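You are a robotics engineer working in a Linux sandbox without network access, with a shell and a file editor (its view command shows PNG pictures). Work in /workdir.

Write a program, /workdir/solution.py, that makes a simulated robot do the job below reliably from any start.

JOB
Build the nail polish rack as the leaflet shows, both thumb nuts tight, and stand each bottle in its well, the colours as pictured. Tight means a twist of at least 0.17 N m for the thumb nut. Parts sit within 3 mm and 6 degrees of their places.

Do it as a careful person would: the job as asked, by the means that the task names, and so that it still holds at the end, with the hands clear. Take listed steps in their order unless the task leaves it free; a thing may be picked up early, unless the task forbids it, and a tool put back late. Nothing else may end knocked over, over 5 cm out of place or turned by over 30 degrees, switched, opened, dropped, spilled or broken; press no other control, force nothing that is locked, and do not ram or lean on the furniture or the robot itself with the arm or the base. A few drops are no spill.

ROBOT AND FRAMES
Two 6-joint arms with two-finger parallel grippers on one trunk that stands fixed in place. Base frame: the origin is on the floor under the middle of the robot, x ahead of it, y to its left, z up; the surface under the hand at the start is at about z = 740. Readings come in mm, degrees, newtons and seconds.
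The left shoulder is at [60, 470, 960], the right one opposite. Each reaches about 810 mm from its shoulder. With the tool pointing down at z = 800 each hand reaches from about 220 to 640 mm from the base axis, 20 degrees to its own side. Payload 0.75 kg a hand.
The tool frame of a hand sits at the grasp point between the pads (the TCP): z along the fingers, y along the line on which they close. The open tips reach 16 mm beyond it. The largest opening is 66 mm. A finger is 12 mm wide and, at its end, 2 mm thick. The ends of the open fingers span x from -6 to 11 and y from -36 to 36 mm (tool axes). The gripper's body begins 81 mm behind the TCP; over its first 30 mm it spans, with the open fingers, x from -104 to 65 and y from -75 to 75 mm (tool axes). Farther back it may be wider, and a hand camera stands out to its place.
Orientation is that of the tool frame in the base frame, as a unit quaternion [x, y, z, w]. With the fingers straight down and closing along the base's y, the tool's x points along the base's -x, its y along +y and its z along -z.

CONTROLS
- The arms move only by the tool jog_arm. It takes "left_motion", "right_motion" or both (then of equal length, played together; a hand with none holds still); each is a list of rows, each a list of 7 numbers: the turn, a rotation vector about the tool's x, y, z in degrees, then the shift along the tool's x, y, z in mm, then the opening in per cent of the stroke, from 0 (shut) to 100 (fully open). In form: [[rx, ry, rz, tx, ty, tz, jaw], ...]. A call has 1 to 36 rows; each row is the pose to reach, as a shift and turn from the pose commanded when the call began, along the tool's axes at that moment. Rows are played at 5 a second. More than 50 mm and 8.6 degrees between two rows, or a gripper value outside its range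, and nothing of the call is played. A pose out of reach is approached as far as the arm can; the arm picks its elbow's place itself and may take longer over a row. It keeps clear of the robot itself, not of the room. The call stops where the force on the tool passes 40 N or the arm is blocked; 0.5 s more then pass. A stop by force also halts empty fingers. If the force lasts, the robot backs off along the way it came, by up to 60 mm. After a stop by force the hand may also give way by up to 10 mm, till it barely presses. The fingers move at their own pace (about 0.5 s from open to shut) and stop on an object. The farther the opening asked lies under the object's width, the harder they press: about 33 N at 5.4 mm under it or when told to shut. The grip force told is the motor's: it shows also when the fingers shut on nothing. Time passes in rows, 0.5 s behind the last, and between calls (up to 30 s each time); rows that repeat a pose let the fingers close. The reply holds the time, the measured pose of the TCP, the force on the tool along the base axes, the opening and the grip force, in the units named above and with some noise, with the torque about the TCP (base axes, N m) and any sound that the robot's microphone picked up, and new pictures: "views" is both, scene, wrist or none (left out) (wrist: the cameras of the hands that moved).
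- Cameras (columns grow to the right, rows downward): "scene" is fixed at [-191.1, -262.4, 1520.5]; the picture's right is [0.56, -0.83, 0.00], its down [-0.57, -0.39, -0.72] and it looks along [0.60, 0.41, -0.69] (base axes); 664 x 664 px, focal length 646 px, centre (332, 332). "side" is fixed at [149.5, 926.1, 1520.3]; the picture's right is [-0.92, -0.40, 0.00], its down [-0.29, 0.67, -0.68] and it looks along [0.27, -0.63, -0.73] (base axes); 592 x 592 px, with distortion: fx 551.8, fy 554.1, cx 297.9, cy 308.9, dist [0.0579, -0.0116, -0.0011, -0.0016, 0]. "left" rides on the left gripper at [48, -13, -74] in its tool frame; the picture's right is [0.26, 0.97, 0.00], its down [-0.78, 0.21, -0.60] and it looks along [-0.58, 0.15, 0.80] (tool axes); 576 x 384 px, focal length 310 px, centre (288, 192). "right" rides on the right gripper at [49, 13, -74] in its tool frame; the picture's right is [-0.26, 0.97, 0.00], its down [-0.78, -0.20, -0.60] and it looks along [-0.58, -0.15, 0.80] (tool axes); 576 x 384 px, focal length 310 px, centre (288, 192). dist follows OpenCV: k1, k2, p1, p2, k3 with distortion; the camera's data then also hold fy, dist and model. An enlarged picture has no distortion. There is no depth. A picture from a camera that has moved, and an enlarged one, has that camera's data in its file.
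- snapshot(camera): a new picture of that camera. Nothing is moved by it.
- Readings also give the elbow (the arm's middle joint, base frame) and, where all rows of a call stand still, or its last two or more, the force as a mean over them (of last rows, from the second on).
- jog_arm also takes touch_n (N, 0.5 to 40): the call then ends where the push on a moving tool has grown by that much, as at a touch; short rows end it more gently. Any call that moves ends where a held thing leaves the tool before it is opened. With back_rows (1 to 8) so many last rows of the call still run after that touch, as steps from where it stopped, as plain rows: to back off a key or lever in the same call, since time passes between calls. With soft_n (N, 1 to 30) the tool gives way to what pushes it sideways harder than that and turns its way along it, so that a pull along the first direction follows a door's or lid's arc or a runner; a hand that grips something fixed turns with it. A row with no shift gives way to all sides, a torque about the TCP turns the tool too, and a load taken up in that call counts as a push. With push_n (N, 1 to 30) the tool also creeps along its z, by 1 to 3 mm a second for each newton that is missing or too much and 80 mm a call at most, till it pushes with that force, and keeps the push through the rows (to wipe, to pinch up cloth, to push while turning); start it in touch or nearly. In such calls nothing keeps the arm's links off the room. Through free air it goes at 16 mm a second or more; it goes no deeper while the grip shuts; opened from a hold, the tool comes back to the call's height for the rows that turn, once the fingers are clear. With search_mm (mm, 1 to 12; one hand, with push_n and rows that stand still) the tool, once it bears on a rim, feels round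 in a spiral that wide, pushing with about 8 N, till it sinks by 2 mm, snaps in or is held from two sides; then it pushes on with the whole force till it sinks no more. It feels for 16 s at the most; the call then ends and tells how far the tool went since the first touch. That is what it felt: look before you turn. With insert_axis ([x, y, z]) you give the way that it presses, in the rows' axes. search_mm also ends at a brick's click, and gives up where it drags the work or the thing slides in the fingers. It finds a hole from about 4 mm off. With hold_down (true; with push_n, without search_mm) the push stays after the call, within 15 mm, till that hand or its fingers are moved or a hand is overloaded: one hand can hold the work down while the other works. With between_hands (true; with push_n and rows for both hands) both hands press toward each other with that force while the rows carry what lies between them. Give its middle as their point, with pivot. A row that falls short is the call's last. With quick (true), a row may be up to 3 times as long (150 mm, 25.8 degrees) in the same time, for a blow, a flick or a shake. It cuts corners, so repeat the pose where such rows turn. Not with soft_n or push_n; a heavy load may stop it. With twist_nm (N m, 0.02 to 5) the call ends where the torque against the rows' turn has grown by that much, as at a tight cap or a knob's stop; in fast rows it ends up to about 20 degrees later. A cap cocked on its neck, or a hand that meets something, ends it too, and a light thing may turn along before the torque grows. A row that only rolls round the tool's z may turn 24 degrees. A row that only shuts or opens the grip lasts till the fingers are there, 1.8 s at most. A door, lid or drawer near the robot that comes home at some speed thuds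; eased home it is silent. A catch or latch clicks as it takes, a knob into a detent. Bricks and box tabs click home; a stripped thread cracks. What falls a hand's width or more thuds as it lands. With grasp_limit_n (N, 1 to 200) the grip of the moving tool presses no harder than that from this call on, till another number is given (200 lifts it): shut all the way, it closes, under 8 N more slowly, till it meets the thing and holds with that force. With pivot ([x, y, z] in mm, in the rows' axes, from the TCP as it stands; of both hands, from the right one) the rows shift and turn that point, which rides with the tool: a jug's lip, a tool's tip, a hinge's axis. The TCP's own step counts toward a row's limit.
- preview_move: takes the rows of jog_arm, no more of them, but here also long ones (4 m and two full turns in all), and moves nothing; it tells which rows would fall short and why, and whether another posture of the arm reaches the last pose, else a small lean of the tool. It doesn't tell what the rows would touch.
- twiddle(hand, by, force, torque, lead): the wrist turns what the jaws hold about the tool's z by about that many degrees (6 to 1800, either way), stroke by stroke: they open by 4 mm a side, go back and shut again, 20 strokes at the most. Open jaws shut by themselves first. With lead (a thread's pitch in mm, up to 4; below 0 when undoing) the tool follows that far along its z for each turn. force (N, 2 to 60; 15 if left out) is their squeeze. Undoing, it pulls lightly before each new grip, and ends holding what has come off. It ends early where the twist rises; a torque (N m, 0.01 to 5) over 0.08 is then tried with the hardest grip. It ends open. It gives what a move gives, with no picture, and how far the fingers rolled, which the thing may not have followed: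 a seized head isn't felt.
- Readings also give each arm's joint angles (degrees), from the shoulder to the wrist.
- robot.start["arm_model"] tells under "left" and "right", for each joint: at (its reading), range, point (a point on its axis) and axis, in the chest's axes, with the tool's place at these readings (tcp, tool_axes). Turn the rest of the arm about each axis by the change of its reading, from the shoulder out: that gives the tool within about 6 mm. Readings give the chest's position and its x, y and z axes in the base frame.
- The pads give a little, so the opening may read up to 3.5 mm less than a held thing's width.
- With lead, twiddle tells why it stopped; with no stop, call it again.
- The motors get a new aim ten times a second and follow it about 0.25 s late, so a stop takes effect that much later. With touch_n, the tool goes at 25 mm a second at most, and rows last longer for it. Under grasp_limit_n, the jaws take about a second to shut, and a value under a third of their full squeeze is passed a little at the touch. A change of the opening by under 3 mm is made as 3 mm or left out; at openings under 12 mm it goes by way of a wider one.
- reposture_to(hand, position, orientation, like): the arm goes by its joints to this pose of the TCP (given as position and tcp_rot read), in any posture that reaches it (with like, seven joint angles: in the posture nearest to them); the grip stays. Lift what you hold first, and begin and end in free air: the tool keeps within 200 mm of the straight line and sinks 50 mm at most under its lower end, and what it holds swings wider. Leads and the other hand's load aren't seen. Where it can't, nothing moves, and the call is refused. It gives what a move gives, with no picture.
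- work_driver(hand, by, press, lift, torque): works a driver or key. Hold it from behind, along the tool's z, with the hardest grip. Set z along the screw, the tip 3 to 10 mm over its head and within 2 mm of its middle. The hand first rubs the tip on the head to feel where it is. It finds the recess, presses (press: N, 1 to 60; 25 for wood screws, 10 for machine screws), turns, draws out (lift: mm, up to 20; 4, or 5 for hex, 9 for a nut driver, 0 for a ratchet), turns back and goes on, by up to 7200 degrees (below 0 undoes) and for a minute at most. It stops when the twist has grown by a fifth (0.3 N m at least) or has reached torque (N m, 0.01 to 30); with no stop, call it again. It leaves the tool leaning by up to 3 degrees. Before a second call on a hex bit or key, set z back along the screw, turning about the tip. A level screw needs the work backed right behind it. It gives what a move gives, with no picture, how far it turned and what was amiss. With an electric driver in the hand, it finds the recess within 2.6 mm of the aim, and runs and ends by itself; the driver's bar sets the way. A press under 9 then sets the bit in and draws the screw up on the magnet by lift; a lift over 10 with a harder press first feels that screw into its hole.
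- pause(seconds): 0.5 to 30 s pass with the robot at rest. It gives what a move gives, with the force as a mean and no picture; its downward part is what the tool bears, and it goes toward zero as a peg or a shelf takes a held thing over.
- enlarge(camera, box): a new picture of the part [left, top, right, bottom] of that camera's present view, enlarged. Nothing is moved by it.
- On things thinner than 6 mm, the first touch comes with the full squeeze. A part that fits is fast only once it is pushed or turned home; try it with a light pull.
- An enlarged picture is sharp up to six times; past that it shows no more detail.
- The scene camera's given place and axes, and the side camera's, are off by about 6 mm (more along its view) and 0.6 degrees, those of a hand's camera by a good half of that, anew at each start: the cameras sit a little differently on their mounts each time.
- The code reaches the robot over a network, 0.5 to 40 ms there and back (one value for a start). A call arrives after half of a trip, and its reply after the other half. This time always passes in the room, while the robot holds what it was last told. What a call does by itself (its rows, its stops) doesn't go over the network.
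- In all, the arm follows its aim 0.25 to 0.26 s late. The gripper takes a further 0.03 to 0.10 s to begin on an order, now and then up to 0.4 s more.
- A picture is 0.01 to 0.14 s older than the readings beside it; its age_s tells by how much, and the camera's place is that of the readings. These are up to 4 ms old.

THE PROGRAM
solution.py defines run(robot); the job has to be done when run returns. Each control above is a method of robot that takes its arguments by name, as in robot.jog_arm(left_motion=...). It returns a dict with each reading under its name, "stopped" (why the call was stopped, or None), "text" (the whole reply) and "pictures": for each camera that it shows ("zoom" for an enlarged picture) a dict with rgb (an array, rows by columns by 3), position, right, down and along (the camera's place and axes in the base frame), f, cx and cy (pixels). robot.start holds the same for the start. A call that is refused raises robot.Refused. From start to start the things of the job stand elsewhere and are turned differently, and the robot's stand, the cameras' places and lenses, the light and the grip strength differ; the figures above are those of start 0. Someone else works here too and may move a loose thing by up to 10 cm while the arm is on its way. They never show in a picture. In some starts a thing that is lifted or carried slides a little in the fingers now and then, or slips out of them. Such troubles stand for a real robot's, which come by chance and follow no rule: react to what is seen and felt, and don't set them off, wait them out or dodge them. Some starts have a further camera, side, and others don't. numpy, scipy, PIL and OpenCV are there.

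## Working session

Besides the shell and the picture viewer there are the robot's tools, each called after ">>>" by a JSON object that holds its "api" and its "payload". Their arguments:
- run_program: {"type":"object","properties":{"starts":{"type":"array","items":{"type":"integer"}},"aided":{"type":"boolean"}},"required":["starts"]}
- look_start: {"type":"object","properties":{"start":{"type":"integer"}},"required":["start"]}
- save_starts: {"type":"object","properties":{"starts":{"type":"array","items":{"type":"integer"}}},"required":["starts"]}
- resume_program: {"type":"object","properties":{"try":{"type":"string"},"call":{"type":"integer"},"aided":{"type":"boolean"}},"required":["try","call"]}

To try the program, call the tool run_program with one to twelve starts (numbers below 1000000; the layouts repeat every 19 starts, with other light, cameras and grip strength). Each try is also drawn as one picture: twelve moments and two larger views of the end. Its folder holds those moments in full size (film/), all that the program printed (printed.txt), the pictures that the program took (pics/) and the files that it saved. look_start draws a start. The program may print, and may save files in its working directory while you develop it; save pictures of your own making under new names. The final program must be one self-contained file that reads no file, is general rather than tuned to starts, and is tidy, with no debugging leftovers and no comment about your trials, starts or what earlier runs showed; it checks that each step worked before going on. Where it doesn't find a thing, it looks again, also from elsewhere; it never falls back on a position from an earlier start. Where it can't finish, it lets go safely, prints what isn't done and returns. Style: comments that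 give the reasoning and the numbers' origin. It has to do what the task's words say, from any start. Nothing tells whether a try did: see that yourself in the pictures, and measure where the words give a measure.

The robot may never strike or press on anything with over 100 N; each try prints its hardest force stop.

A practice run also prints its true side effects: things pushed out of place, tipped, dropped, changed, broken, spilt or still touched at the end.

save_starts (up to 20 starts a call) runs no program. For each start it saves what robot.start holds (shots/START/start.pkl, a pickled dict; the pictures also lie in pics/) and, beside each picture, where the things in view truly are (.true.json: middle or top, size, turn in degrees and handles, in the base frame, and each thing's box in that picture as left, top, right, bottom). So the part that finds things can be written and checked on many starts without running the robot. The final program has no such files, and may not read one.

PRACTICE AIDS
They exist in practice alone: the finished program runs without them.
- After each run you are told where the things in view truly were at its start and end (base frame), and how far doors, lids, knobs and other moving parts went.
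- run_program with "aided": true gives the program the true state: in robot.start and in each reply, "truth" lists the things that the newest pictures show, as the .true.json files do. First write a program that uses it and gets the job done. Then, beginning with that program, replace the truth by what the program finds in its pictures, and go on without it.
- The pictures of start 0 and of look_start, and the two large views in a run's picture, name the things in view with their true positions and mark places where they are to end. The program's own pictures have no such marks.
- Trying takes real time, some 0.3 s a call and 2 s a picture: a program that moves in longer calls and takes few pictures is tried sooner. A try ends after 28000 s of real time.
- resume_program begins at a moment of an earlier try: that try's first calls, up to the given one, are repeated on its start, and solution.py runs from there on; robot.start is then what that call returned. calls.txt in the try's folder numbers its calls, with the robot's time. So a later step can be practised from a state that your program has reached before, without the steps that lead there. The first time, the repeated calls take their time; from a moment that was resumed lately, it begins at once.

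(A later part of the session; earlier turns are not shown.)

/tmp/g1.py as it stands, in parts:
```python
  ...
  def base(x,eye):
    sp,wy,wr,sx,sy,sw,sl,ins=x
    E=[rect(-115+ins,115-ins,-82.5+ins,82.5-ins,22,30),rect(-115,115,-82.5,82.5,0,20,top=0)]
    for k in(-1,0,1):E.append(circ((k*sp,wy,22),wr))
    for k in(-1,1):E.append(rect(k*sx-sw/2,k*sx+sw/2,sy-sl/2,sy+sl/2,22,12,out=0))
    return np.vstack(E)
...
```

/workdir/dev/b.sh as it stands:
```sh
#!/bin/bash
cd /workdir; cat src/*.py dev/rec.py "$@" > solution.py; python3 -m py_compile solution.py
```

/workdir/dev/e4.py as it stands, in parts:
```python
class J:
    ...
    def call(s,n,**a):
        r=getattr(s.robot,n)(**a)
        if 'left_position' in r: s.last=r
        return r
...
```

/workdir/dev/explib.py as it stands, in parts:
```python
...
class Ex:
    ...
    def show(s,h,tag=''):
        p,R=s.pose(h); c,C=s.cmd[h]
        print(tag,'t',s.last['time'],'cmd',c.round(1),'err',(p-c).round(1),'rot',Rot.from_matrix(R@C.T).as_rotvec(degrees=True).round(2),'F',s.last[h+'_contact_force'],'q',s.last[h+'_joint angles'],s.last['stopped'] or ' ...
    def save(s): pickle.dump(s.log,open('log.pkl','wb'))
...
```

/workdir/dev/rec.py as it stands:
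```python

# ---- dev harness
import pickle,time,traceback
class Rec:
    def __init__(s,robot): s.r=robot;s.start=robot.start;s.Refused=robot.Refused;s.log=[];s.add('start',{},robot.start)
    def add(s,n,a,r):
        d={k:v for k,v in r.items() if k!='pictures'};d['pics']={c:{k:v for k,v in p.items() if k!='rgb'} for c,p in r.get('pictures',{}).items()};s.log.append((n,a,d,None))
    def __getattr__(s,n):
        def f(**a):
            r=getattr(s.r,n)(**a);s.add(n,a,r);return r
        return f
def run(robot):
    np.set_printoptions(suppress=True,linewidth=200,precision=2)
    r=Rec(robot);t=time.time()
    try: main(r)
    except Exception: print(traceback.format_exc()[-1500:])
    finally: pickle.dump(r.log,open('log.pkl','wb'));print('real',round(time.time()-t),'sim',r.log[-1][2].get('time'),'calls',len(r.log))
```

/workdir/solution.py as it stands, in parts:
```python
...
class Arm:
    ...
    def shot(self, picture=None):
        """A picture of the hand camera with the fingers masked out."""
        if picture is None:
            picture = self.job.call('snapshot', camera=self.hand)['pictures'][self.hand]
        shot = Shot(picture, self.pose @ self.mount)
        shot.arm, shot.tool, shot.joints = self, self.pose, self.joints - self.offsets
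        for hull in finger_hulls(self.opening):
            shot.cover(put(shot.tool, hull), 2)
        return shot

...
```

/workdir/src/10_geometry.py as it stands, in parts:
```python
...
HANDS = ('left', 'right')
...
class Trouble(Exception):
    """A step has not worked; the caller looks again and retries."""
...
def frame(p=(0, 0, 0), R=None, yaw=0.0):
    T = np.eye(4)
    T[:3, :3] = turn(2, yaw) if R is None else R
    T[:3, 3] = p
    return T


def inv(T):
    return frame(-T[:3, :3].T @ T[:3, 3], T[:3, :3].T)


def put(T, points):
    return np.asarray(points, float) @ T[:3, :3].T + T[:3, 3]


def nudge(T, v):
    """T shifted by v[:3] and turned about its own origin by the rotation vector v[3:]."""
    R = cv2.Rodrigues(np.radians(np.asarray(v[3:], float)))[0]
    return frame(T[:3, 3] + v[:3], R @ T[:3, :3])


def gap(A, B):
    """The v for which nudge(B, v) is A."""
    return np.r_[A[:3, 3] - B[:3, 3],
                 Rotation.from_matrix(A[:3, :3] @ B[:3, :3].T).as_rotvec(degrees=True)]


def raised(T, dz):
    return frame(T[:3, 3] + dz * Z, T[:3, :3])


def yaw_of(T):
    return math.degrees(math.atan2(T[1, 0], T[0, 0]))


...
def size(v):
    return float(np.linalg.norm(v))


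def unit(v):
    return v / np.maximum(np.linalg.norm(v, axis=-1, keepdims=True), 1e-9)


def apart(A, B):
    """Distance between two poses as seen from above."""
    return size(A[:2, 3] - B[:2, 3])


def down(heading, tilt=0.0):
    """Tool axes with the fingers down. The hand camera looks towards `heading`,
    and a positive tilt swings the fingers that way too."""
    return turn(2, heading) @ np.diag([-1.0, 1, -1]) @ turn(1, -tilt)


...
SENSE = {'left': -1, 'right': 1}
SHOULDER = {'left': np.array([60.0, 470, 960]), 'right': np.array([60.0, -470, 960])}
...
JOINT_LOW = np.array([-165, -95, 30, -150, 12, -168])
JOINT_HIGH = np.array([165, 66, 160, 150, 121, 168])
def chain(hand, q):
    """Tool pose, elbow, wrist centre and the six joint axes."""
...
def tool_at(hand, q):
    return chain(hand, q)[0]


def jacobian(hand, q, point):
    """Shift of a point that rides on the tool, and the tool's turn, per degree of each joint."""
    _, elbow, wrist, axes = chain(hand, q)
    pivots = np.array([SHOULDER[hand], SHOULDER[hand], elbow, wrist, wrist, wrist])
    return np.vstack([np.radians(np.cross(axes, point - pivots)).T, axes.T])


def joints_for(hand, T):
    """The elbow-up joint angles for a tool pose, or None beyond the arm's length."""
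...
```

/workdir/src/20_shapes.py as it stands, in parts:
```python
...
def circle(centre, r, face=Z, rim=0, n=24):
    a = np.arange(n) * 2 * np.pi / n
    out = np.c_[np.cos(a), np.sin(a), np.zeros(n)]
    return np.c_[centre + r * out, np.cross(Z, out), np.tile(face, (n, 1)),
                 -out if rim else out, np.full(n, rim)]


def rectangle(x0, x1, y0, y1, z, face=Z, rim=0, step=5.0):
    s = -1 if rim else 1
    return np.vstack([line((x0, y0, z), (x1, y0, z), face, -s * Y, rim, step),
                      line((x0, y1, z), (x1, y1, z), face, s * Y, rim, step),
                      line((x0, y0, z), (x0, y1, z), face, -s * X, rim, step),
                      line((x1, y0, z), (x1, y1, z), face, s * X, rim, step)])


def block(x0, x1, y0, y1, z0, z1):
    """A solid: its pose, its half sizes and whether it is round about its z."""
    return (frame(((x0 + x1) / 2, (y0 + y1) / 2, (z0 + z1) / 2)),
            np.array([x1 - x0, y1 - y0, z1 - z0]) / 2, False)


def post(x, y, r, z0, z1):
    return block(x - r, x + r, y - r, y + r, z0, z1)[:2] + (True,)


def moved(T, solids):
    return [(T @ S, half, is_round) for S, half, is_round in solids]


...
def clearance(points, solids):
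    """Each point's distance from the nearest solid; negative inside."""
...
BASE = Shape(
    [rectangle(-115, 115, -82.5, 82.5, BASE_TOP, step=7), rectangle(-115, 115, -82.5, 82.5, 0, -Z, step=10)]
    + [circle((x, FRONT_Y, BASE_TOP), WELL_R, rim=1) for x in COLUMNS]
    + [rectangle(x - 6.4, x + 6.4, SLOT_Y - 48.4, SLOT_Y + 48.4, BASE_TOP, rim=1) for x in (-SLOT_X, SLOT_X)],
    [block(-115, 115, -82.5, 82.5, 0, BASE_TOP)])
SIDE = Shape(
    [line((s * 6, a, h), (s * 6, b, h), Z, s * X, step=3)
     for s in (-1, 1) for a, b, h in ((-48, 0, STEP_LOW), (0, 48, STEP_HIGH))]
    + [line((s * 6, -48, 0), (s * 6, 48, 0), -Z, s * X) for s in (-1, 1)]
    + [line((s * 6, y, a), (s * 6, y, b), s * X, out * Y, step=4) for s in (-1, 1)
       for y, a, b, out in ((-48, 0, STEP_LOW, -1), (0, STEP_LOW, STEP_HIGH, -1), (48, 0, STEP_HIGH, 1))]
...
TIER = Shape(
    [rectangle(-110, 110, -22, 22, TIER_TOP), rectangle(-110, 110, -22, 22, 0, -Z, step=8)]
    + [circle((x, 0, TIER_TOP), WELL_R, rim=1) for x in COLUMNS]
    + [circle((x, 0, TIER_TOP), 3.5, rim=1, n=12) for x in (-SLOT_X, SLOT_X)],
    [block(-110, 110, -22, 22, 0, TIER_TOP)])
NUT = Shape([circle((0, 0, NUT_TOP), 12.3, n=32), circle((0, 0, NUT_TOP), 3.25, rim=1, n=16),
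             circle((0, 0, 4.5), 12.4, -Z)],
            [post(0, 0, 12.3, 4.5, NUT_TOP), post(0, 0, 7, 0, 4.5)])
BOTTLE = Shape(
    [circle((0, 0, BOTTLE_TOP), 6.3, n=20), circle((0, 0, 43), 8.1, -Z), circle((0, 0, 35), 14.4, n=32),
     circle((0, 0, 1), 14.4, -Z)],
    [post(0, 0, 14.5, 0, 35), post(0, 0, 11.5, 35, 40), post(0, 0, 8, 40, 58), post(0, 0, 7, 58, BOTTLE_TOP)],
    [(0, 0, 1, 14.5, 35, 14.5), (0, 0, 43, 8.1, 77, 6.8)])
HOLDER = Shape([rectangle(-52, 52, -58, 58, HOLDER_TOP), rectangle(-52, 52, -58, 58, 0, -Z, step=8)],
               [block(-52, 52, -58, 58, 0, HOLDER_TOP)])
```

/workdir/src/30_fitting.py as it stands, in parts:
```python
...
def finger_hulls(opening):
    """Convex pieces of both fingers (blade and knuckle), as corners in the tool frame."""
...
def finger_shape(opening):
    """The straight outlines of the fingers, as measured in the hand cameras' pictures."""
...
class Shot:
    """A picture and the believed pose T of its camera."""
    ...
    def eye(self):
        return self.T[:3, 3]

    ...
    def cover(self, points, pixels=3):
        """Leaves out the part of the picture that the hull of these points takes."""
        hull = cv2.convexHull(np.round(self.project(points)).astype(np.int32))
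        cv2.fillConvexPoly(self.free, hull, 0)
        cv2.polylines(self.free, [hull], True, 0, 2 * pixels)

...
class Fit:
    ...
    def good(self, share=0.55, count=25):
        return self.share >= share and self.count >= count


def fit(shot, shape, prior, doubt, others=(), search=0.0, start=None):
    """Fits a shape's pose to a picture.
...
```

>>> {"api": "run_program", "payload": {"starts": [5,8], "aided": true}}

```text
start 5: the program ran to its end; ended at 44 s after 40 calls; force stops 0; side effects: none; picture: runs/009_start5/film.png
truly, at the start (base frame, mm): rack base middle [403.0, 100.0, 751.0], turned -90.0 degrees; stepped rack side middle [496.0, 341.0, 804.0], turned -90.0 degrees; rack tier middle [299.0, 386.0, 749.0], turned 11.0 degrees; stepped rack side middle [495.0, 275.0, 804.0], turned -90.0 degrees; rack tier middle [419.0, 527.0, 749.0], turned 29.0 degrees; red nail polish middle [454.0, -218.0, 779.0], turned -2.0 degrees; pink nail polish middle [531.0, -90.0, 779.0], turned 92.0 degrees; white nail polish middle [321.0, -101.0, 779.0], turned 134.0 degrees; orange nail polish middle [255.0, -53.0, 779.0], turned 62.0 degrees; yellow nail polish middle [386.0, -236.0, 779.0], turned 55.0 degrees; green nail polish middle [406.0, -108.0, 779.0], turned -51.0 degrees; blue nail polish middle [526.0, -272.0, 779.0], turned -15.0 degrees; purple nail polish middle [357.0, -314.0, 779.0], turned 71.0 degrees; black nail polish middle [250.0, 32.0, 779.0], turned 167.0 degrees; thumb nut middle [261.0, 157.0, 746.0], turned 177.0 degrees; thumb nut middle [285.0, 279.0, 746.0], turned 9.0 degrees
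truly, at the end (base frame, mm): rack base middle [403.0, 100.0, 751.0], turned -90.0 degrees; stepped rack side middle [496.0, 341.0, 804.0], turned -90.0 degrees; rack tier middle [299.0, 386.0, 749.0], turned 11.0 degrees; stepped rack side middle [495.0, 275.0, 804.0], turned -90.0 degrees; rack tier middle [419.0, 527.0, 749.0], turned 29.0 degrees; red nail polish middle [454.0, -218.0, 779.0], turned -2.0 degrees; pink nail polish middle [531.0, -90.0, 779.0], turned 92.0 degrees; white nail polish middle [321.0, -101.0, 779.0], turned 134.0 degrees; orange nail polish middle [255.0, -53.0, 779.0], turned 62.0 degrees; yellow nail polish middle [386.0, -236.0, 779.0], turned 55.0 degrees; green nail polish middle [406.0, -108.0, 779.0], turned -51.0 degrees; blue nail polish middle [526.0, -272.0, 779.0], turned -15.0 degrees; purple nail polish middle [357.0, -314.0, 779.0], turned 71.0 degrees; black nail polish middle [250.0, 32.0, 779.0], turned 167.0 degrees; thumb nut middle [261.0, 157.0, 746.0], turned 177.0 degrees; thumb nut middle [285.0, 279.0, 746.0], turned 9.0 degrees
 |  -0.02  0.40
 -0.05 -0.17 |  -0.14 -2.27 |  -0.03  0.14 |   0.15  0.05 |   0.14 -0.40 |  -0.21  0.01
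 -0.18 -0.14 |  -0.68 -1.99 |   0.44 -0.00 |   0.13  0.12 |  -0.56 -0.14 |  -0.17 -0.02
 -0.09 -0.20 |  -0.37 -2.02 |   0.17  0.13 |   0.22  0.09 |  -0.08 -0.36 |  -0.20 -0.02
[58.87 40.68 51.69 -0.2  88.12 28.97]
  0.70  0.10 |   2.28 -0.50 |   0.49 -0.20 |   0.36 -0.02 |  -0.72  0.24 |   0.69  0.15
  0.17  0.08 |   0.78 -0.88 |   0.13 -0.03 |  -0.00  0.18 |  -0.21  0.15 |   0.12  0.23
  0.14  0.09 |   0.06 -0.54 |   0.58 -0.31 |   0.37  0.02 |  -0.30  0.15 |   0.31  0.13
 -0.23 -0.18 |  -0.09 -2.85 |  -0.04 -1.27 |  -0.51  0.03 |   0.19  0.76 |  -0.02 -0.45
 -0.24 -0.09 |  -0.37 -2.88 |  -0.29 -1.28 |  -0.17 -0.01 |   0.52  0.55 |  -0.63 -0.02
 -0.10 -0.14 |  -0.59 -2.69 |  -0.51 -1.07 |  -0.29  0.08 |   0.40  0.45 |  -0.05 -0.17
  0.18  0.18 |   0.11 -0.41 |  -1.27 -0.81 |  -0.34 -0.08 |   1.11  0.14 |   0.20  0.23
  0.09  0.24 |   0.48 -0.49 |  -0.32 -0.79 |  -0.08 -0.20 |   0.30  0.14 |   0.06  0.37
  0.26  0.13 |   0.06 -0.15 |  -0.10 -0.99 |  -0.19 -0.21 |  -0.03  0.47 |   0.21  0.35
 -0.10 -0.27 |  -0.02 -2.52 |   0.53 -0.52 |  -0.03  0.32 |  -0.45  0.12 |  -0.10 -0.15
 -0.25 -0.17 |  -0.04 -2.88 |   0.04 -0.26 |   0.29  0.23 |  -0.26  0.08 |  -0.21 -0.14
 -0.16 -0.15 |  -0.51 -2.77 |   0.42 -0.38 |   0.37  0.06 |  -0.26  0.04 |  -0.09 -0.24
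[ 10.29 -11.68 127.23   0.2   63.35 -19.81]
  0.41 -0.13 |   0.90  0.62 |   1.28 -0.44 |   0.49  0.08 |  -0.46 -0.09 |   0.62 -0.24
  0.06 -0.04 |   0.70  0.32 |   0.05 -0.19 |   0.33 -0.05 |  -0.23 -0.16 |   0.00 -0.04
  0.14 -0.03 |   0.19  0.53 |   0.30 -0.19 |  -0.01  0.16 |  -0.46  0.00 |   0.01  0.15
 -0.25 -0.28 |  -0.36 -1.51 |  -0.44 -0.75 |  -0.33 -0.01 |   0.62  0.18 |  -0.03 -0.42
 -0.24 -0.19 |  -0.36 -1.55 |  -0.30 -0.75 |  -0.27  0.06 |   0.37  0.12 |  -0.22 -0.40
 -0.13 -0.21 |  -0.51 -1.44 |  -0.24 -0.82 |  -0.24  0.11 |   0.24  0.18 |  -0.38 -0.22
  0.16  0.14 |   0.84  0.12 |  -0.74 -1.07 |  -0.22 -0.18 |   0.47  0.51 |   0.00  0.38
  0.24  0.04 |   0.28  0.24 |  -0.26 -1.11 |  -0.37 -0.01 |   0.21  0.61 |   0.40  0.17
  0.01  0.19 |   0.49  0.15 |  -0.39 -1.02 |  -0.01 -0.20 |   0.43  0.47 |   0.00  0.37
 -0.29 -0.02 |  -0.86 -1.39 |   0.04 -0.06 |   0.24  0.06 |  -0.20 -0.13 |  -0.40  0.17
 -0.02 -0.16 |  -0.42 -1.37 |   0.39 -0.16 |   0.29 -0.03 |  -0.47  0.04 |   0.10 -0.13
 -0.11 -0.20 |  -0.23 -1.54 |   0.11  0.03 |  -0.00  0.17 |  -0.09 -0.18 |  -0.10 -0.23
real 47 sim 44.0 calls 41

start 8: the program ran to its end; ended at 45 s after 40 calls; force stops 0; side effects: none; picture: runs/009_start8/film.png
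truly, at the start (base frame, mm): rack base middle [444.0, 66.0, 751.0], turned -91.0 degrees; stepped rack side middle [624.0, 412.0, 804.0], turned -88.0 degrees; rack tier middle [419.0, 457.0, 749.0], turned 16.0 degrees; stepped rack side middle [626.0, 346.0, 804.0], turned -88.0 degrees; rack tier middle [543.0, 649.0, 749.0], turned -141.0 degrees; red nail polish middle [316.0, -286.0, 779.0], turned 175.0 degrees; pink nail polish middle [534.0, -95.0, 779.0], turned -27.0 degrees; white nail polish middle [612.0, 196.0, 779.0], turned -10.0 degrees; orange nail polish middle [661.0, -278.0, 779.0], turned 170.0 degrees; yellow nail polish middle [531.0, -192.0, 779.0], turned -29.0 degrees; green nail polish middle [465.0, -283.0, 779.0], turned 147.0 degrees; blue nail polish middle [620.0, 28.0, 779.0], turned 135.0 degrees; purple nail polish middle [649.0, -132.0, 779.0], turned -117.0 degrees; black nail polish middle [396.0, -212.0, 779.0], turned 2.0 degrees; thumb nut middle [380.0, 300.0, 746.0], turned 139.0 degrees; thumb nut middle [475.0, 298.0, 746.0], turned 35.0 degrees
truly, at the end (base frame, mm): rack base middle [444.0, 66.0, 751.0], turned -91.0 degrees; stepped rack side middle [624.0, 412.0, 804.0], turned -88.0 degrees; rack tier middle [419.0, 457.0, 749.0], turned 16.0 degrees; stepped rack side middle [626.0, 346.0, 804.0], turned -88.0 degrees; rack tier middle [543.0, 649.0, 749.0], turned -141.0 degrees; red nail polish middle [316.0, -286.0, 779.0], turned 175.0 degrees; pink nail polish middle [534.0, -95.0, 779.0], turned -27.0 degrees; white nail polish middle [612.0, 196.0, 779.0], turned -10.0 degrees; orange nail polish middle [661.0, -278.0, 779.0], turned 170.0 degrees; yellow nail polish middle [531.0, -192.0,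 779.0], turned -29.0 degrees; green nail polish middle [465.0, -283.0, 779.0], turned 147.0 degrees; blue nail polish middle [620.0, 28.0, 779.0], turned 135.0 degrees; purple nail polish middle [649.0, -132.0, 779.0], turned -117.0 degrees; black nail polish middle [396.0, -212.0, 779.0], turned 2.0 degrees; thumb nut middle [380.0, 300.0, 746.0], turned 139.0 degrees; thumb nut middle [475.0, 298.0, 746.0], turned 35.0 degrees
 |   0.01  0.18
 -0.13 -0.02 |  -0.61 -1.69 |   0.35 -0.09 |   0.32 -0.03 |  -0.31 -0.21 |  -0.40 -0.02
 -0.03 -0.14 |  -0.05 -2.04 |   0.08  0.12 |   0.05  0.12 |  -0.08 -0.44 |  -0.02 -0.20
 -0.03 -0.27 |  -0.46 -1.98 |   0.21  0.21 |  -0.02  0.35 |  -0.23 -0.51 |  -0.11 -0.29
[58.87 40.68 51.69 -0.2  88.12 28.97]
  0.58  0.11 |   3.39 -0.49 |  -0.59 -0.50 |   0.20  0.01 |   0.14 -0.09 |   0.59  0.16
  0.19  0.06 |   0.43 -0.52 |   0.00 -0.20 |   0.11  0.11 |  -0.13 -0.26 |   0.23  0.13
  0.15  0.07 |   0.30 -0.42 |  -0.03  0.13 |  -0.01  0.31 |  -0.12 -0.44 |   0.03  0.29
 -0.23 -0.21 |  -0.29 -2.52 |  -0.27 -0.60 |  -0.09 -0.09 |   0.13  0.23 |  -0.16 -0.15
 -0.08 -0.27 |  -0.43 -2.50 |  -0.03 -0.87 |  -0.41  0.11 |   0.27  0.27 |  -0.12 -0.23
 -0.26 -0.17 |  -0.17 -2.73 |  -0.30 -0.87 |   0.01 -0.10 |   0.20  0.37 |  -0.18 -0.24
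  0.13  0.20 |   0.21 -0.54 |  -1.56 -0.31 |  -0.44 -0.17 |   1.32 -0.15 |   0.22  0.13
  0.17  0.18 |   0.61 -0.75 |  -0.63  0.02 |  -0.15 -0.21 |   0.53 -0.38 |   0.15  0.18
  0.24  0.09 |   0.14 -0.49 |  -0.05 -0.24 |  -0.34 -0.07 |   0.02 -0.11 |   0.22  0.16
 -0.20 -0.20 |  -0.17 -2.72 |   0.60  0.17 |   0.34  0.09 |  -0.59 -0.31 |  -0.27 -0.17
 -0.07 -0.28 |  -0.08 -3.04 |  -0.02  0.48 |   0.09  0.20 |  -0.06 -0.55 |  -0.13 -0.24
 -0.12 -0.31 |  -0.27 -3.18 |   0.01  0.77 |   0.08  0.32 |   0.04 -0.89 |  -0.11 -0.33
[ 10.29 -11.68 127.23   0.2   62.75 -19.81]
  0.17 -0.49 |   1.10 -0.36 |   0.89 -0.06 |   0.76  0.01 |  -0.70  0.14 |   0.36 -0.61
  0.09 -0.43 |   0.14 -0.10 |   0.13  0.11 |   0.02  0.19 |  -0.09 -0.08 |   0.03 -0.44
 -0.02 -0.26 |   0.16  0.14 |   0.48 -0.07 |   0.39  0.01 |  -0.42  0.04 |  -0.10 -0.14
 -0.01 -0.75 |  -1.00 -1.26 |  -0.22 -0.85 |  -0.36 -0.14 |   0.60  0.24 |   0.09 -0.82
 -0.42 -0.48 |  -0.28 -1.38 |  -0.54 -0.62 |  -0.42  0.09 |   0.46  0.08 |  -0.63 -0.40
 -0.15 -0.48 |  -0.19 -1.59 |  -0.40 -0.52 |  -0.01 -0.11 |   0.43 -0.04 |  -0.18 -0.41
  0.05 -0.03 |   0.58  0.23 |  -0.62 -0.89 |  -0.43 -0.18 |   0.32  0.44 |   0.28 -0.10
  0.20 -0.09 |   0.74 -0.10 |  -0.64 -0.56 |  -0.45  0.07 |   0.66  0.08 |   0.40 -0.30
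  0.01  0.06 |  -0.00  0.30 |  -0.02 -0.84 |   0.01 -0.14 |  -0.00  0.38 |   0.00 -0.10
 -0.21 -0.23 |  -0.76 -1.34 |   0.24 -0.08 |   0.28  0.08 |  -0.35 -0.07 |  -0.48 -0.22
 -0.33 -0.06 |  -0.36 -1.38 |   0.26 -0.04 |   0.38 -0.10 |  -0.24 -0.13 |  -0.61  0.20
  0.01 -0.22 |  -0.50 -1.29 |   0.19  0.06 |   0.02  0.08 |  -0.19 -0.24 |   0.00 -0.01
real 46 sim 44.6 calls 41
```

```bash
cd /workdir; cat runs/009_start5/printed.txt; head -13 runs/009_start8/printed.txt
```

```text
[ 44.8   12.03 107.32  -0.2   61.35  14.7 ]
  0.38 -0.02 |   2.68 -0.20 |   0.91  0.09 |   0.16  0.17 |  -1.03 -0.03 |   0.51 -0.02
  0.09  0.04 |   0.51 -0.30 |   0.09  0.30 |   0.49 -0.12 |  -0.01 -0.33 |   0.02  0.17
  0.19 -0.00 |   0.39 -0.29 |   0.40  0.20 |   0.03  0.06 |  -0.60 -0.03 |   0.09  0.28
 -0.31 -0.20 |  -0.48 -2.21 |  -0.21 -0.59 |  -0.42 -0.03 |   0.64  0.13 |  -0.21 -0.11
 -0.18 -0.17 |  -0.38 -2.22 |  -0.06 -0.83 |  -0.22 -0.01 |   0.06  0.37 |   0.02 -0.34
 -0.11 -0.20 |  -0.28 -2.34 |  -0.18 -0.95 |  -0.25  0.04 |   0.20  0.48 |  -0.35 -0.19
  0.19  0.11 |   0.44 -0.38 |  -1.29 -0.66 |  -0.54  0.08 |   1.02  0.26 |   0.42 -0.00
  0.15  0.10 |   0.18 -0.16 |  -0.30 -0.66 |  -0.01 -0.11 |   0.32  0.25 |   0.02  0.18
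 -0.02  0.28 |   0.26 -0.02 |  -0.07 -0.89 |  -0.00 -0.30 |   0.00  0.54 |  -0.02  0.40
 -0.05 -0.17 |  -0.14 -2.27 |  -0.03  0.14 |   0.15  0.05 |   0.14 -0.40 |  -0.21  0.01
 -0.18 -0.14 |  -0.68 -1.99 |   0.44 -0.00 |   0.13  0.12 |  -0.56 -0.14 |  -0.17 -0.02
 -0.09 -0.20 |  -0.37 -2.02 |   0.17  0.13 |   0.22  0.09 |  -0.08 -0.36 |  -0.20 -0.02
[58.87 40.68 51.69 -0.2  88.12 28.97]
  0.70  0.10 |   2.28 -0.50 |   0.49 -0.20 |   0.36 -0.02 |  -0.72  0.24 |   0.69  0.15
  0.17  0.08 |   0.78 -0.88 |   0.13 -0.03 |  -0.00  0.18 |  -0.21  0.15 |   0.12  0.23
  0.14  0.09 |   0.06 -0.54 |   0.58 -0.31 |   0.37  0.02 |  -0.30  0.15 |   0.31  0.13
 -0.23 -0.18 |  -0.09 -2.85 |  -0.04 -1.27 |  -0.51  0.03 |   0.19  0.76 |  -0.02 -0.45
 -0.24 -0.09 |  -0.37 -2.88 |  -0.29 -1.28 |  -0.17 -0.01 |   0.52  0.55 |  -0.63 -0.02
 -0.10 -0.14 |  -0.59 -2.69 |  -0.51 -1.07 |  -0.29  0.08 |   0.40  0.45 |  -0.05 -0.17
  0.18  0.18 |   0.11 -0.41 |  -1.27 -0.81 |  -0.34 -0.08 |   1.11  0.14 |   0.20  0.23
  0.09  0.24 |   0.48 -0.49 |  -0.32 -0.79 |  -0.08 -0.20 |   0.30  0.14 |   0.06  0.37
  0.26  0.13 |   0.06 -0.15 |  -0.10 -0.99 |  -0.19 -0.21 |  -0.03  0.47 |   0.21  0.35
 -0.10 -0.27 |  -0.02 -2.52 |   0.53 -0.52 |  -0.03  0.32 |  -0.45  0.12 |  -0.10 -0.15
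 -0.25 -0.17 |  -0.04 -2.88 |   0.04 -0.26 |   0.29  0.23 |  -0.26  0.08 |  -0.21 -0.14
 -0.16 -0.15 |  -0.51 -2.77 |   0.42 -0.38 |   0.37  0.06 |  -0.26  0.04 |  -0.09 -0.24
[ 10.29 -11.68 127.23   0.2   63.35 -19.81]
  0.41 -0.13 |   0.90  0.62 |   1.28 -0.44 |   0.49  0.08 |  -0.46 -0.09 |   0.62 -0.24
  0.06 -0.04 |   0.70  0.32 |   0.05 -0.19 |   0.33 -0.05 |  -0.23 -0.16 |   0.00 -0.04
  0.14 -0.03 |   0.19  0.53 |   0.30 -0.19 |  -0.01  0.16 |  -0.46  0.00 |   0.01  0.15
 -0.25 -0.28 |  -0.36 -1.51 |  -0.44 -0.75 |  -0.33 -0.01 |   0.62  0.18 |  -0.03 -0.42
 -0.24 -0.19 |  -0.36 -1.55 |  -0.30 -0.75 |  -0.27  0.06 |   0.37  0.12 |  -0.22 -0.40
 -0.13 -0.21 |  -0.51 -1.44 |  -0.24 -0.82 |  -0.24  0.11 |   0.24  0.18 |  -0.38 -0.22
  0.16  0.14 |   0.84  0.12 |  -0.74 -1.07 |  -0.22 -0.18 |   0.47  0.51 |   0.00  0.38
  0.24  0.04 |   0.28  0.24 |  -0.26 -1.11 |  -0.37 -0.01 |   0.21  0.61 |   0.40  0.17
  0.01  0.19 |   0.49  0.15 |  -0.39 -1.02 |  -0.01 -0.20 |   0.43  0.47 |   0.00  0.37
 -0.29 -0.02 |  -0.86 -1.39 |   0.04 -0.06 |   0.24  0.06 |  -0.20 -0.13 |  -0.40  0.17
 -0.02 -0.16 |  -0.42 -1.37 |   0.39 -0.16 |   0.29 -0.03 |  -0.47  0.04 |   0.10 -0.13
 -0.11 -0.20 |  -0.23 -1.54 |   0.11  0.03 |  -0.00  0.17 |  -0.09 -0.18 |  -0.10 -0.23
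real 47 sim 44.0 calls 41
[ 44.8   12.03 107.32   0.2   61.35  14.7 ]
  0.10  0.01 |   2.34 -0.19 |   0.91  0.23 |   0.71  0.02 |  -0.82 -0.14 |   0.20 -0.10
  0.14  0.02 |   0.70 -0.49 |   0.14  0.39 |   0.13  0.10 |  -0.12 -0.32 |   0.01  0.09
  0.16  0.01 |   0.11 -0.20 |   0.50  0.19 |  -0.02  0.31 |  -0.43 -0.19 |   0.08  0.20
 -0.38 -0.11 |  -0.63 -1.97 |  -0.32 -0.49 |   0.03 -0.22 |   0.55  0.06 |  -0.36 -0.04
 -0.26  0.00 |  -0.21 -2.16 |  -0.69 -0.10 |  -0.10 -0.32 |   0.84 -0.48 |  -0.10 -0.14
 -0.04 -0.11 |  -0.44 -2.12 |  -0.04 -0.36 |  -0.51 -0.01 |   0.02 -0.20 |  -0.14 -0.20
  0.00  0.39 |   0.43 -0.14 |  -0.85 -0.51 |  -0.10 -0.41 |   0.69 -0.08 |  -0.10  0.50
  0.31  0.23 |   0.42 -0.16 |  -0.36 -0.46 |  -0.61 -0.01 |   0.26 -0.05 |   0.71 -0.01
  0.03  0.35 |   0.13  0.11 |  -0.01 -0.75 |   0.00 -0.21 |  -0.02  0.28 |   0.01  0.18
 -0.13 -0.02 |  -0.61 -1.69 |   0.35 -0.09 |   0.32 -0.03 |  -0.31 -0.21 |  -0.40 -0.02
 -0.03 -0.14 |  -0.05 -2.04 |   0.08  0.12 |   0.05  0.12 |  -0.08 -0.44 |  -0.02 -0.20
 -0.03 -0.27 |  -0.46 -1.98 |   0.21  0.21 |  -0.02  0.35 |  -0.23 -0.51 |  -0.11 -0.29
```

```bash
cd /workdir; cat > src/50_arm.py <<'E'


# -------------------------------------------------------------------- arms

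# Friction leaves a joint this far (degrees) behind its aim, whichever way it
# came; a step smaller than the grain doesn't break it loose.
JOINT_PLAY = np.array([0.15, 1.0, 0.35, 0.08, 0.22, 0.15])
JOINT_GRAIN = np.array([0.06, 0.15, 0.12, 0.1, 0.1, 0.12])
FULL_OPENING = 66.0


def camera_pose(picture):
    u, _, vt = np.linalg.svd(np.array([picture['right'], picture['down'], picture['along']]).T)
    return frame(picture['position'], u @ vt)


def hand_balls(hand, opening):
    """Balls (x, y, z, r) that fill the fingers, the rail, both cameras and the wrist."""
    balls = [(x, y, -97, 16) for x in (-22, -2, 16) for y in np.linspace(-60, 60, 7)]
    balls += [(-82, 0, -104, 23), (-58, 0, -112, 20), (-84, 0, -126, 23), (52, SENSE[hand] * 13, -78, 12),
              (0, 0, -135, 33), (0, 0, -170, 40), (0, 0, -205, 45)]
    for back in (1.5, 5, 9, 14, 20, 27, 35, 44, 54, 66, 80):
        r = min(1.3 + 0.17 * back, 11)
        x0, x1 = -3 - 0.36 * min(back, 76), 8 + 0.21 * min(back, 60) + 8 * (back > 50)
        balls += [(x, s * (opening / 2 + 0.09 * back + r), 16 - back, r)
                  for x in np.linspace(x0 + r, x1 - r, 4) for s in (-1, 1)]
    return np.array(balls)


class Arm:
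    """One arm: its calibration, its pictures and its moves.

    The readings are off by a nearly constant angle at each joint. `offsets`
    holds these angles; `joints`, `pose` and all goals are the true ones.
    """

    def __init__(self, job, hand):
        self.job, self.hand = job, hand
        self.offsets = np.zeros(6)
        self.aim = self.read_pose()  # the pose last commanded, as the robot reckons it
        self.aim_known = False
        self.jaw = FULL_OPENING
        self.given_mount = self.mount = inv(self.aim) @ camera_pose(job.last['pictures'][hand])
        self.trim = np.zeros(6)      # learnt part of the lead of the aim over the joints
        self.load = None             # the thing in the fingers
        self.grip = None             # its pose in the tool frame

    def reading(self, name):
        return self.job.last[f'{self.hand}_{name}']

    def read_pose(self):
        return frame(self.reading('position'), Rotation.from_quat(self.reading('tcp_rot')).as_matrix())

    @property
    def joints(self):
        """From the read angles and the read pose, each weighted by its rounding."""
        q, T = np.delete(self.reading('joint angles'), 2), self.read_pose()
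        weight = 0.035 / np.array([0.1, 0.1, 0.1, 0.05, 0.05, 0.05])
        J = weight[:, None] * jacobian(self.hand, q, T[:3, 3])
        miss = weight * gap(T, tool_at(self.hand, q))
        return q + np.linalg.solve(J.T @ J + np.eye(6), J.T @ miss) + self.offsets

    @property
    def pose(self):
        return tool_at(self.hand, self.joints)

    @property
    def opening(self):
        return self.reading('opening')

    def reach(self, T, slack=0.0):
        """Joint angles for a pose, or None if it is not comfortably in reach."""
        q = joints_for(self.hand, T)
        if q is not None and np.all(q > JOINT_LOW - slack) and np.all(q < JOINT_HIGH + slack):
            return q
        return None

    def balls(self, q, opening):
        """The hand and the forearm as balls in the base frame."""
        T, elbow, wrist, _ = chain(self.hand, q)
        hand = hand_balls(self.hand, opening)
        forearm = np.c_[np.linspace(wrist, elbow, 8)[1:], np.full(7, 40)]
        return np.vstack([np.c_[put(T, hand[:, :3]), hand[:, 3]], forearm])

    def shot(self, picture=None):
        """A picture of the hand camera with the fingers masked out."""
        if picture is None:
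            picture = self.job.call('snapshot', camera=self.hand)['pictures'][self.hand]
        shot = Shot(picture, self.pose @ self.mount)
        shot.arm, shot.tool, shot.joints, shot.opening = self, self.pose, self.joints - self.offsets, self.opening
        for hull in finger_hulls(self.opening):
            shot.cover(put(shot.tool, hull), 2)
        return shot

    def sync(self):
        """Rows count from the commanded pose, which no reading tells; this sets it outright."""
        if not self.aim_known:
            self.aim = self.aim_for(self.joints, 0)
            self.job.call('reposture_to', hand=self.hand, position=self.aim[:3, 3].tolist(),
                          orientation=Rotation.from_matrix(self.aim[:3, :3]).as_quat().tolist(),
                          like=list(self.reading('joint angles')))
            self.aim_known = True

    def aim_for(self, q, way):
        """The aim that brings the joints to rest at q when they arrive from the side `way`."""
        out = size(tool_at(self.hand, q)[:2, 3] - SHOULDER[self.hand][:2])
        sag = np.array([0, (150 - out) / 230, -0.3, 0, 0, 0])  # grows with the arm's lever
        return tool_at(self.hand, q - self.offsets + sag + self.trim + way * JOINT_PLAY)

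    def send(self, aims):
        """Plays aims, one a row, in as few calls as the limits on rows allow."""
        rows, last = [], self.aim
        for aim in aims:
            step = gap(aim, last)
            n = math.ceil(max(size(step[:3]) / 49, size(step[3:]) / 8.4, 1))
            rows += [nudge(last, step * k / n) for k in range(1, n + 1)]
            last = aim
        for first in range(0, len(rows), 36):
            part, origin = rows[first:first + 36], inv(self.aim)
            steps = [gap(origin @ aim, np.eye(4)) for aim in part]
            motion = [[*map(float, v[3:]), *map(float, v[:3]), 100 * self.jaw / FULL_OPENING] for v in steps]
            reply = self.job.call('jog_arm', **{self.hand + '_motion': motion})
            self.aim = part[-1]
            if reply['stopped']:
                self.aim, self.aim_known = self.read_pose(), False
                raise Trouble(f'the {self.hand} arm was stopped: {reply["stopped"]}')

    def follow(self, path, hold=2, free=True):
        """Moves through joint angles, one set a row; in `free` air it learns from the miss."""
        at, way, aims = self.joints, np.zeros(6), []
        for q in path:
            moves = np.abs(q - at) > JOINT_GRAIN
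            way[moves], at[moves] = np.sign(q - at)[moves], q[moves]
            aims.append(self.aim_for(q, way))
        self.send(aims + aims[-1:] * hold)
        if free and hold:
            self.trim += 0.6 * np.clip(path[-1] - self.joints, -0.8, 0.8) * np.abs(way)

    def line(self, T, step=20.0, start=None):
        """Joint angles on the straight way to T, `step` mm or a fifth as many degrees apart."""
        start = self.pose if start is None else start
        v = gap(T, start)
        n = math.ceil(max(size(v[:3]) / step, size(v[3:]) * 5 / step, 1))
        path = [self.reach(nudge(start, v * k / n), slack=6) for k in range(1, n + 1)]
        if any(q is None for q in path):
            raise Trouble('the way is out of reach')
        return path

    def glide(self, T, step=20.0, hold=2, free=True):
        self.follow(self.line(T, step), hold, free)

    def settle(self, T, point, tolerance=0.8, height=2.0, twist=1.5):
        """Brings a point of the tool to where it is at the pose T; returns the sideways miss.

        What is left at the end is taken up by the waist and the wrist, as the
        shoulder and the elbow stick too much for steps of a millimetre.
        """
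        for attempt in range(6):
            q, here = self.joints, self.pose
            miss = np.r_[put(T, point) - put(here, point), gap(T, here)[3:]]
            if size(miss[:2]) > 3 or abs(miss[2]) > height or size(miss[3:5]) > 1.5:
                self.glide(T, 10)
            elif size(miss[:2]) > tolerance or abs(miss[5]) > twist:
                J = jacobian(self.hand, q, put(here, point))[[0, 1, 5]] * [0.3, 0, 0, 1, 1, 1]
                step = J.T @ np.linalg.solve(J @ J.T + 0.02 * np.eye(3), miss[[0, 1, 5]]) * [0.3, 0, 0, 1, 1, 1]
                self.follow([q + step])
            else:
                break
        return size((put(T, point) - put(self.pose, point))[:2])

    def relax(self):
        """Takes the push off whatever the hand touches."""
        self.send([self.aim_for(self.joints, 0)] * 2)

    def set_jaw(self, opening):
        self.jaw = opening
        self.send([self.aim] * 2)
E
cat > src/60_world.py <<'E'


# --------------------------------------------------------- what lies where

# Standard deviations of a pose before a picture refines it (mm, then degrees).
LOOSE = (8, 8, 1.0, 0.3, 0.3, 5)        # a thing lying on the table
KNOWN = (2, 2, 1.2, 0.4, 0.4, 1)        # one that has just been measured
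UNCALIBRATED = (20, 20, 12, 4, 4, 5)    # anything, before the joint offsets are known
# The robot's own stand and the two arms' feet, generously.
ROBOT = [block(-300, 175, -420, 420, 600, 830)] + [post(60, y, 115, 600, 900) for y in (-470, 470)]


class Thing:
    def __init__(self, name, shape, T):
        self.name, self.shape, self.T = name, shape, T
        self.seat = None  # its pose in the base's frame, once it is built in

    @property
    def solids(self):
        return moved(self.T, self.shape.solids)

    @property
    def is_round(self):
        return self.shape in (NUT, BOTTLE)


def outline_balls(shape):
    """Small balls along the edges of a shape's solids, in its own frame."""
    points = []
    for T, half, is_round in shape.solids:
        if is_round:
            ring = circle((0, 0, 0), half[0], n=8)[:, :3]
        else:
            ring = rectangle(-half[0], half[0], -half[1], half[1], 0, step=14)[:, :3]
        points += [put(T, ring + s * half[2] * Z) for s in (-1, 0, 1)]
    return np.c_[np.vstack(points), np.ones(sum(map(len, points)))]


class World:
    """The things, the pictures that keep track of them, and the arms' calibration."""

    def __init__(self, robot):
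        self.robot, self.last = robot, robot.start
        self.arms = [Arm(self, hand) for hand in HANDS]
        self.left, self.right = self.arms
        self.things = []
        self.base = None
        self.sightings = []
        self.landmarks = []

    def call(self, name, **arguments):
        try:
            reply = getattr(self.robot, name)(**arguments)
        except self.robot.Refused as refusal:
            raise Trouble(f'{name} was refused: {refusal}') from refusal
        if 'left_position' in reply:
            self.last = reply
        return reply

    def solids(self, *without):
        """Everything on the table but these and what the hands hold."""
        gone = [*without, *(arm.load for arm in self.arms)]
        return [s for thing in self.things if thing not in gone for s in thing.solids]

    def in_the_way(self, shot, *without):
        """The solids that may hide something in this picture."""
        held = [s for arm in self.arms if arm.load and arm.load not in without
                for s in moved(arm.pose @ arm.grip, arm.load.shape.solids)]
        return self.solids(*without) + held

    # ---- calibration

    def note(self, shot, landmark, found):
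        """Keeps a fit of a landmark (None: the hand's own fingers) for the calibration."""
        R = np.kron(np.eye(2), shot.T[:3, :3])
        # Beyond the picture's own doubt, the arm's model is good to 0.4 mm and 0.12 degrees.
        doubt = np.linalg.inv(found.info + 1e-3 * np.eye(6)) + np.diag([0.4] * 3 + [0.12] * 3) ** 2
        weight = np.linalg.inv(np.linalg.cholesky(R.T @ doubt @ R))
        self.sightings.append((shot.arm, shot.joints, landmark, inv(shot.T) @ found.T, weight))

    def note_fingers(self, shot):
        free, shot.free = shot.free, np.ones_like(shot.free)
        shape, doubt = finger_shape(shot.opening), (3, 3, 3, 0.4, 0.4, 0.4)
        found = fit(shot, shape, shot.tool, doubt, search=9)
        found = fit(shot, shape, shot.tool, doubt, start=found.T)
        shot.free = free
        if found.good(0.75, 60):
            self.note(shot, None, found)

    def calibrate(self):
        """Finds the joint offsets, camera mounts and landmark poses that explain all sightings."""
        first = [np.r_[arm.offsets, gap(arm.mount, arm.given_mount)] for arm in self.arms]
        # The offsets reach some degrees at the wrist; the mounts' doubt is given with the task.
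        doubt = np.tile([1.5, 1, 1, 3, 3, 3, 3, 3, 3, 0.35, 0.35, 0.35], 2)

        def unpack(x):
            arms = {arm: (v[:6], nudge(arm.given_mount, v[6:])) for arm, v in zip(self.arms, x[:24].reshape(2, 12))}
            return arms, [nudge(T, [a, b, 0, 0, 0, c]) for T, (a, b, c) in zip(self.landmarks, x[24:].reshape(-1, 3))]

        def misses(x):
            arms, landmarks = unpack(x)
            out = [x[:24] / doubt, x[24:] / 50]
            for arm, q, landmark, seen, weight in self.sightings:
                tool = tool_at(arm.hand, q + arms[arm][0])
                expected = inv(tool @ arms[arm][1]) @ (tool if landmark is None else landmarks[landmark])
                out.append(weight @ gap(seen, expected))
            return np.concatenate(out)

        x = np.r_[np.concatenate(first), np.zeros(3 * len(self.landmarks))]
        for loss in ('soft_l1', 'cauchy'):
            x = least_squares(misses, x, loss=loss, f_scale=2.5, max_nfev=12).x
        arms, self.landmarks = unpack(x)
        for arm in self.arms:
            arm.offsets, arm.mount = arms[arm]

    # ---- planning moves

    def room(self, arm, q, opening, solids, grip=None):
        """The least clearance of the arm, and of its load held with `grip`, from the solids."""
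        balls = arm.balls(q, opening)
        if grip is not None:
            load = outline_balls(arm.load.shape)
            balls = np.vstack([balls, np.c_[put(tool_at(arm.hand, q) @ grip, load[:, :3]), load[:, 3]]])
        lo, hi = balls[:, :3].min(0) - 90, balls[:, :3].max(0) + 90
        near = [s for s in solids + ROBOT if size(s[0][:3, 3] - np.clip(s[0][:3, 3], lo, hi)) < size(s[1])]
        return (clearance(balls[:, :3], near) - balls[:, 3]).min()

    def lifted(self, arm, T, z):
        """T raised to the height z, and drawn towards the shoulder as far as the reach needs."""
        inward = unit(np.r_[SHOULDER[arm.hand][:2] - T[:2, 3], 0])
        for shift in (0, 10, 20, 35, 50, 70, 100, -20, -50):
            pose = frame(np.r_[T[:2, 3], max(z, T[2, 3])] + shift * inward, T[:3, :3])
            if arm.reach(pose, slack=3) is not None:
                return pose
        return None

    def travel(self, arm, goal, hold=2):
        """Goes up, across and down to the goal, no higher than it takes to pass over everything."""
        start, solids, best = arm.pose, self.solids(), None
        opening = arm.opening if arm.load else max(arm.opening, arm.jaw)
        for z in np.arange(max(start[2, 3], goal[2, 3]), 1120, 25):
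            a, b = self.lifted(arm, start, z), self.lifted(arm, goal, z)
            if a is None or b is None:
                continue
            qa, qb = joints_for(arm.hand, a), joints_for(arm.hand, b)
            speed = 30 if arm.load else 42  # mm a row
            length = sum(size(tool_at(arm.hand, p)[:3, 3] - tool_at(arm.hand, q)[:3, 3])
                         for p, q in itertools.pairwise(np.linspace(qa, qb, 5)))
            rows = math.ceil(max(length / speed, size(gap(a, b)[3:]) / 8, np.abs(qb - qa).max() / 9, 1))
            across = np.linspace(qa, qb, rows + 1)
            room = min(self.room(arm, q, opening, solids, arm.grip) for q in across)
            if best is None or room > best[0] + 2:
                best = room, a, b, across
            # The joints lag unevenly, which bends a fast move by up to some 15 mm.
            if room > (22 if rows > 2 else 8):
                break
        if best is None or best[0] < 4:
            raise Trouble('there is no free way')
        _, a, b, across = best
        path = []
        if size(gap(a, start)[:3]) > 1:
            path += arm.line(a, 25) + [across[0]]
        path += list(across[1:])
        if size(gap(goal, b)[:3]) > 1:
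            path += [across[-1]] + arm.line(goal, 25, b)
        arm.follow(path, hold)

    def park(self, arm):
        """Tucks an arm away on its own side, above everything."""
        s = SENSE[arm.hand]
        goal = frame((330, -s * 540, 1030), down(-s * 15))
        if size(gap(goal, arm.pose)[:3]) > 40:
            self.travel(arm, goal, hold=0)
E
cat > dev/truth.py <<'E'

def truth_things(w,truth):
    sh={'rack base':BASE,'stepped rack side':SIDE,'rack tier':TIER,'thumb nut':NUT}
    out=[]
    for t in truth:
        s=sh.get(t['name'],BOTTLE if 'polish' in t['name'] else None)
        if s is None: continue
        out.append(Thing(t['name'].replace(' nail polish',' bottle'),s,frame((*t['centre'][:2],t['foot_top_z'][0]),yaw=t['yaw'])))
    return out
def truth_init(w):
    w.things=truth_things(w,w.robot.start['truth'])
    w.base=[t for t in w.things if t.shape is BASE][0]
    s=[t for t in w.things if t.shape is SIDE]
    w.things.append(Thing('holder',HOLDER,frame((*((s[0].T+s[1].T)/2)[:2,3],740),s[0].T[:3,:3])))
def tell(w,*names):
    r=w.call('snapshot',camera='scene')
    for t in r.get('truth',[]):
        if any(n in t['name'] for n in names): print('   TRUE',{k:v for k,v in t.items() if k not in('box','size')})
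def calib(w,arm):
    w.landmarks.append(w.base.T);k=len(w.landmarks)-1;n=0
    b=w.base.T[:3,3];az=math.degrees(math.atan2(*(b-SHOULDER[arm.hand])[1::-1]))
    for turn_,tilt,dist in((0,0,260),(50,0,190),(-50,0,190),(0,25,200),(15,-10,150)):
        R=down(az+turn_,tilt);look=R@[-.3,0,.95];T=w.lifted(arm,frame(b-look*dist,R),900)
        if T is None: continue
        w.travel(arm,T,hold=3);s=arm.shot();w.note_fingers(s)
        f=max((fit(s,BASE,w.landmarks[k],UNCALIBRATED,w.solids(w.base),start=fit(s,BASE,w.landmarks[k],UNCALIBRATED,w.solids(w.base),search=45 if n==0 else 15,start=nudge(w.landmarks[k],[0,0,0,0,0,dy])).T) for dy in((-5,0,5) if n==0 else (0,))),key=lambda f:f.count)
        print('cal',arm.hand,round(f.share,2),f.count,gap(f.T,w.landmarks[k]))
        if f.good(.7,80): w.note(s,k,f);w.calibrate();n+=1
    w.base.T=w.landmarks[k];print(arm.offsets,gap(arm.mount,arm.given_mount),w.base.T[:2,3],yaw_of(w.base.T))
E
cat > dev/e5.py <<'E'
def main(robot):
    w=World(robot);truth_init(w);print([t.name for t in w.things])
    for a in w.arms: a.sync()
    w.park(w.right);a=w.left;calib(w,a)
    pickle.dump((a.offsets,a.mount,a.aim,a.trim,w.base.T),open('state.pkl','wb'));print('CALLS',len(robot.log)-1)
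    # settle statistics
    for p in([330,200,930],[340,20,900],[380,130,900]):
        T=frame(p,down(-30));w.travel(a,T)
        for k in range(2):
            T=nudge(T,[2,-2,-12,0,0,0]);n=len(robot.log);a.glide(T,10);e0=put(T,[0,0,70])-put(a.pose,[0,0,70]);m=a.settle(T,np.array([0,0,70]));print(e0,round(m,2),len(robot.log)-n,gap(T,a.pose),a.trim)
    # drag test
    B=w.base.T;x=min((-108.2,108.2),key=lambda x:size(put(B,(x,0,0))-SHOULDER['left']));best=[]
    for y in(0,21):
      for hd in(90,-90):
        for tilt in(0,10,20,30,40,-10,-20,-30):
            G=frame((x,y,22),down(hd,tilt))@frame((-2.5,0,-7));q=a.reach(B@G)
            if q is not None: best.append((abs(tilt)+abs(q[5])/20,G))
    G=min(best,key=lambda b:b[0])[1];a.jaw=25
    w.travel(a,raised(B@G,50));s=a.shot();f=fit(s,BASE,B,KNOWN,w.solids(w.base),search=6);print(f.share,gap(f.T,B));B=f.T
    a.glide(raised(B@G,14),12);print(a.settle(raised(B@G,14),np.array([2,0,16])));a.glide(B@G,8);print('at',gap(B@G,a.pose))
    a.set_jaw(0);print('opening',a.opening,gap(B@G,a.pose));a.shot()
    T0=a.pose
    for k in range(1,7):
        T=nudge(T0,[-10*k,5*k,0,0,0,0]);a.glide(T,6,free=False);print(k,gap(T,a.pose),a.reading('contact_force'),a.reading('ft_torque'),a.opening)
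    a.relax();a.set_jaw(25);a.glide(raised(a.pose,60));s=a.shot();f=fit(s,BASE,a.pose@frame()@inv(raised(G,60)),LOOSE,w.solids(w.base),search=15);print(f.share,gap(f.T,B));tell(w,'base')
E
dev/b.sh dev/truth.py dev/e5.py
```

```text
(no output)
```

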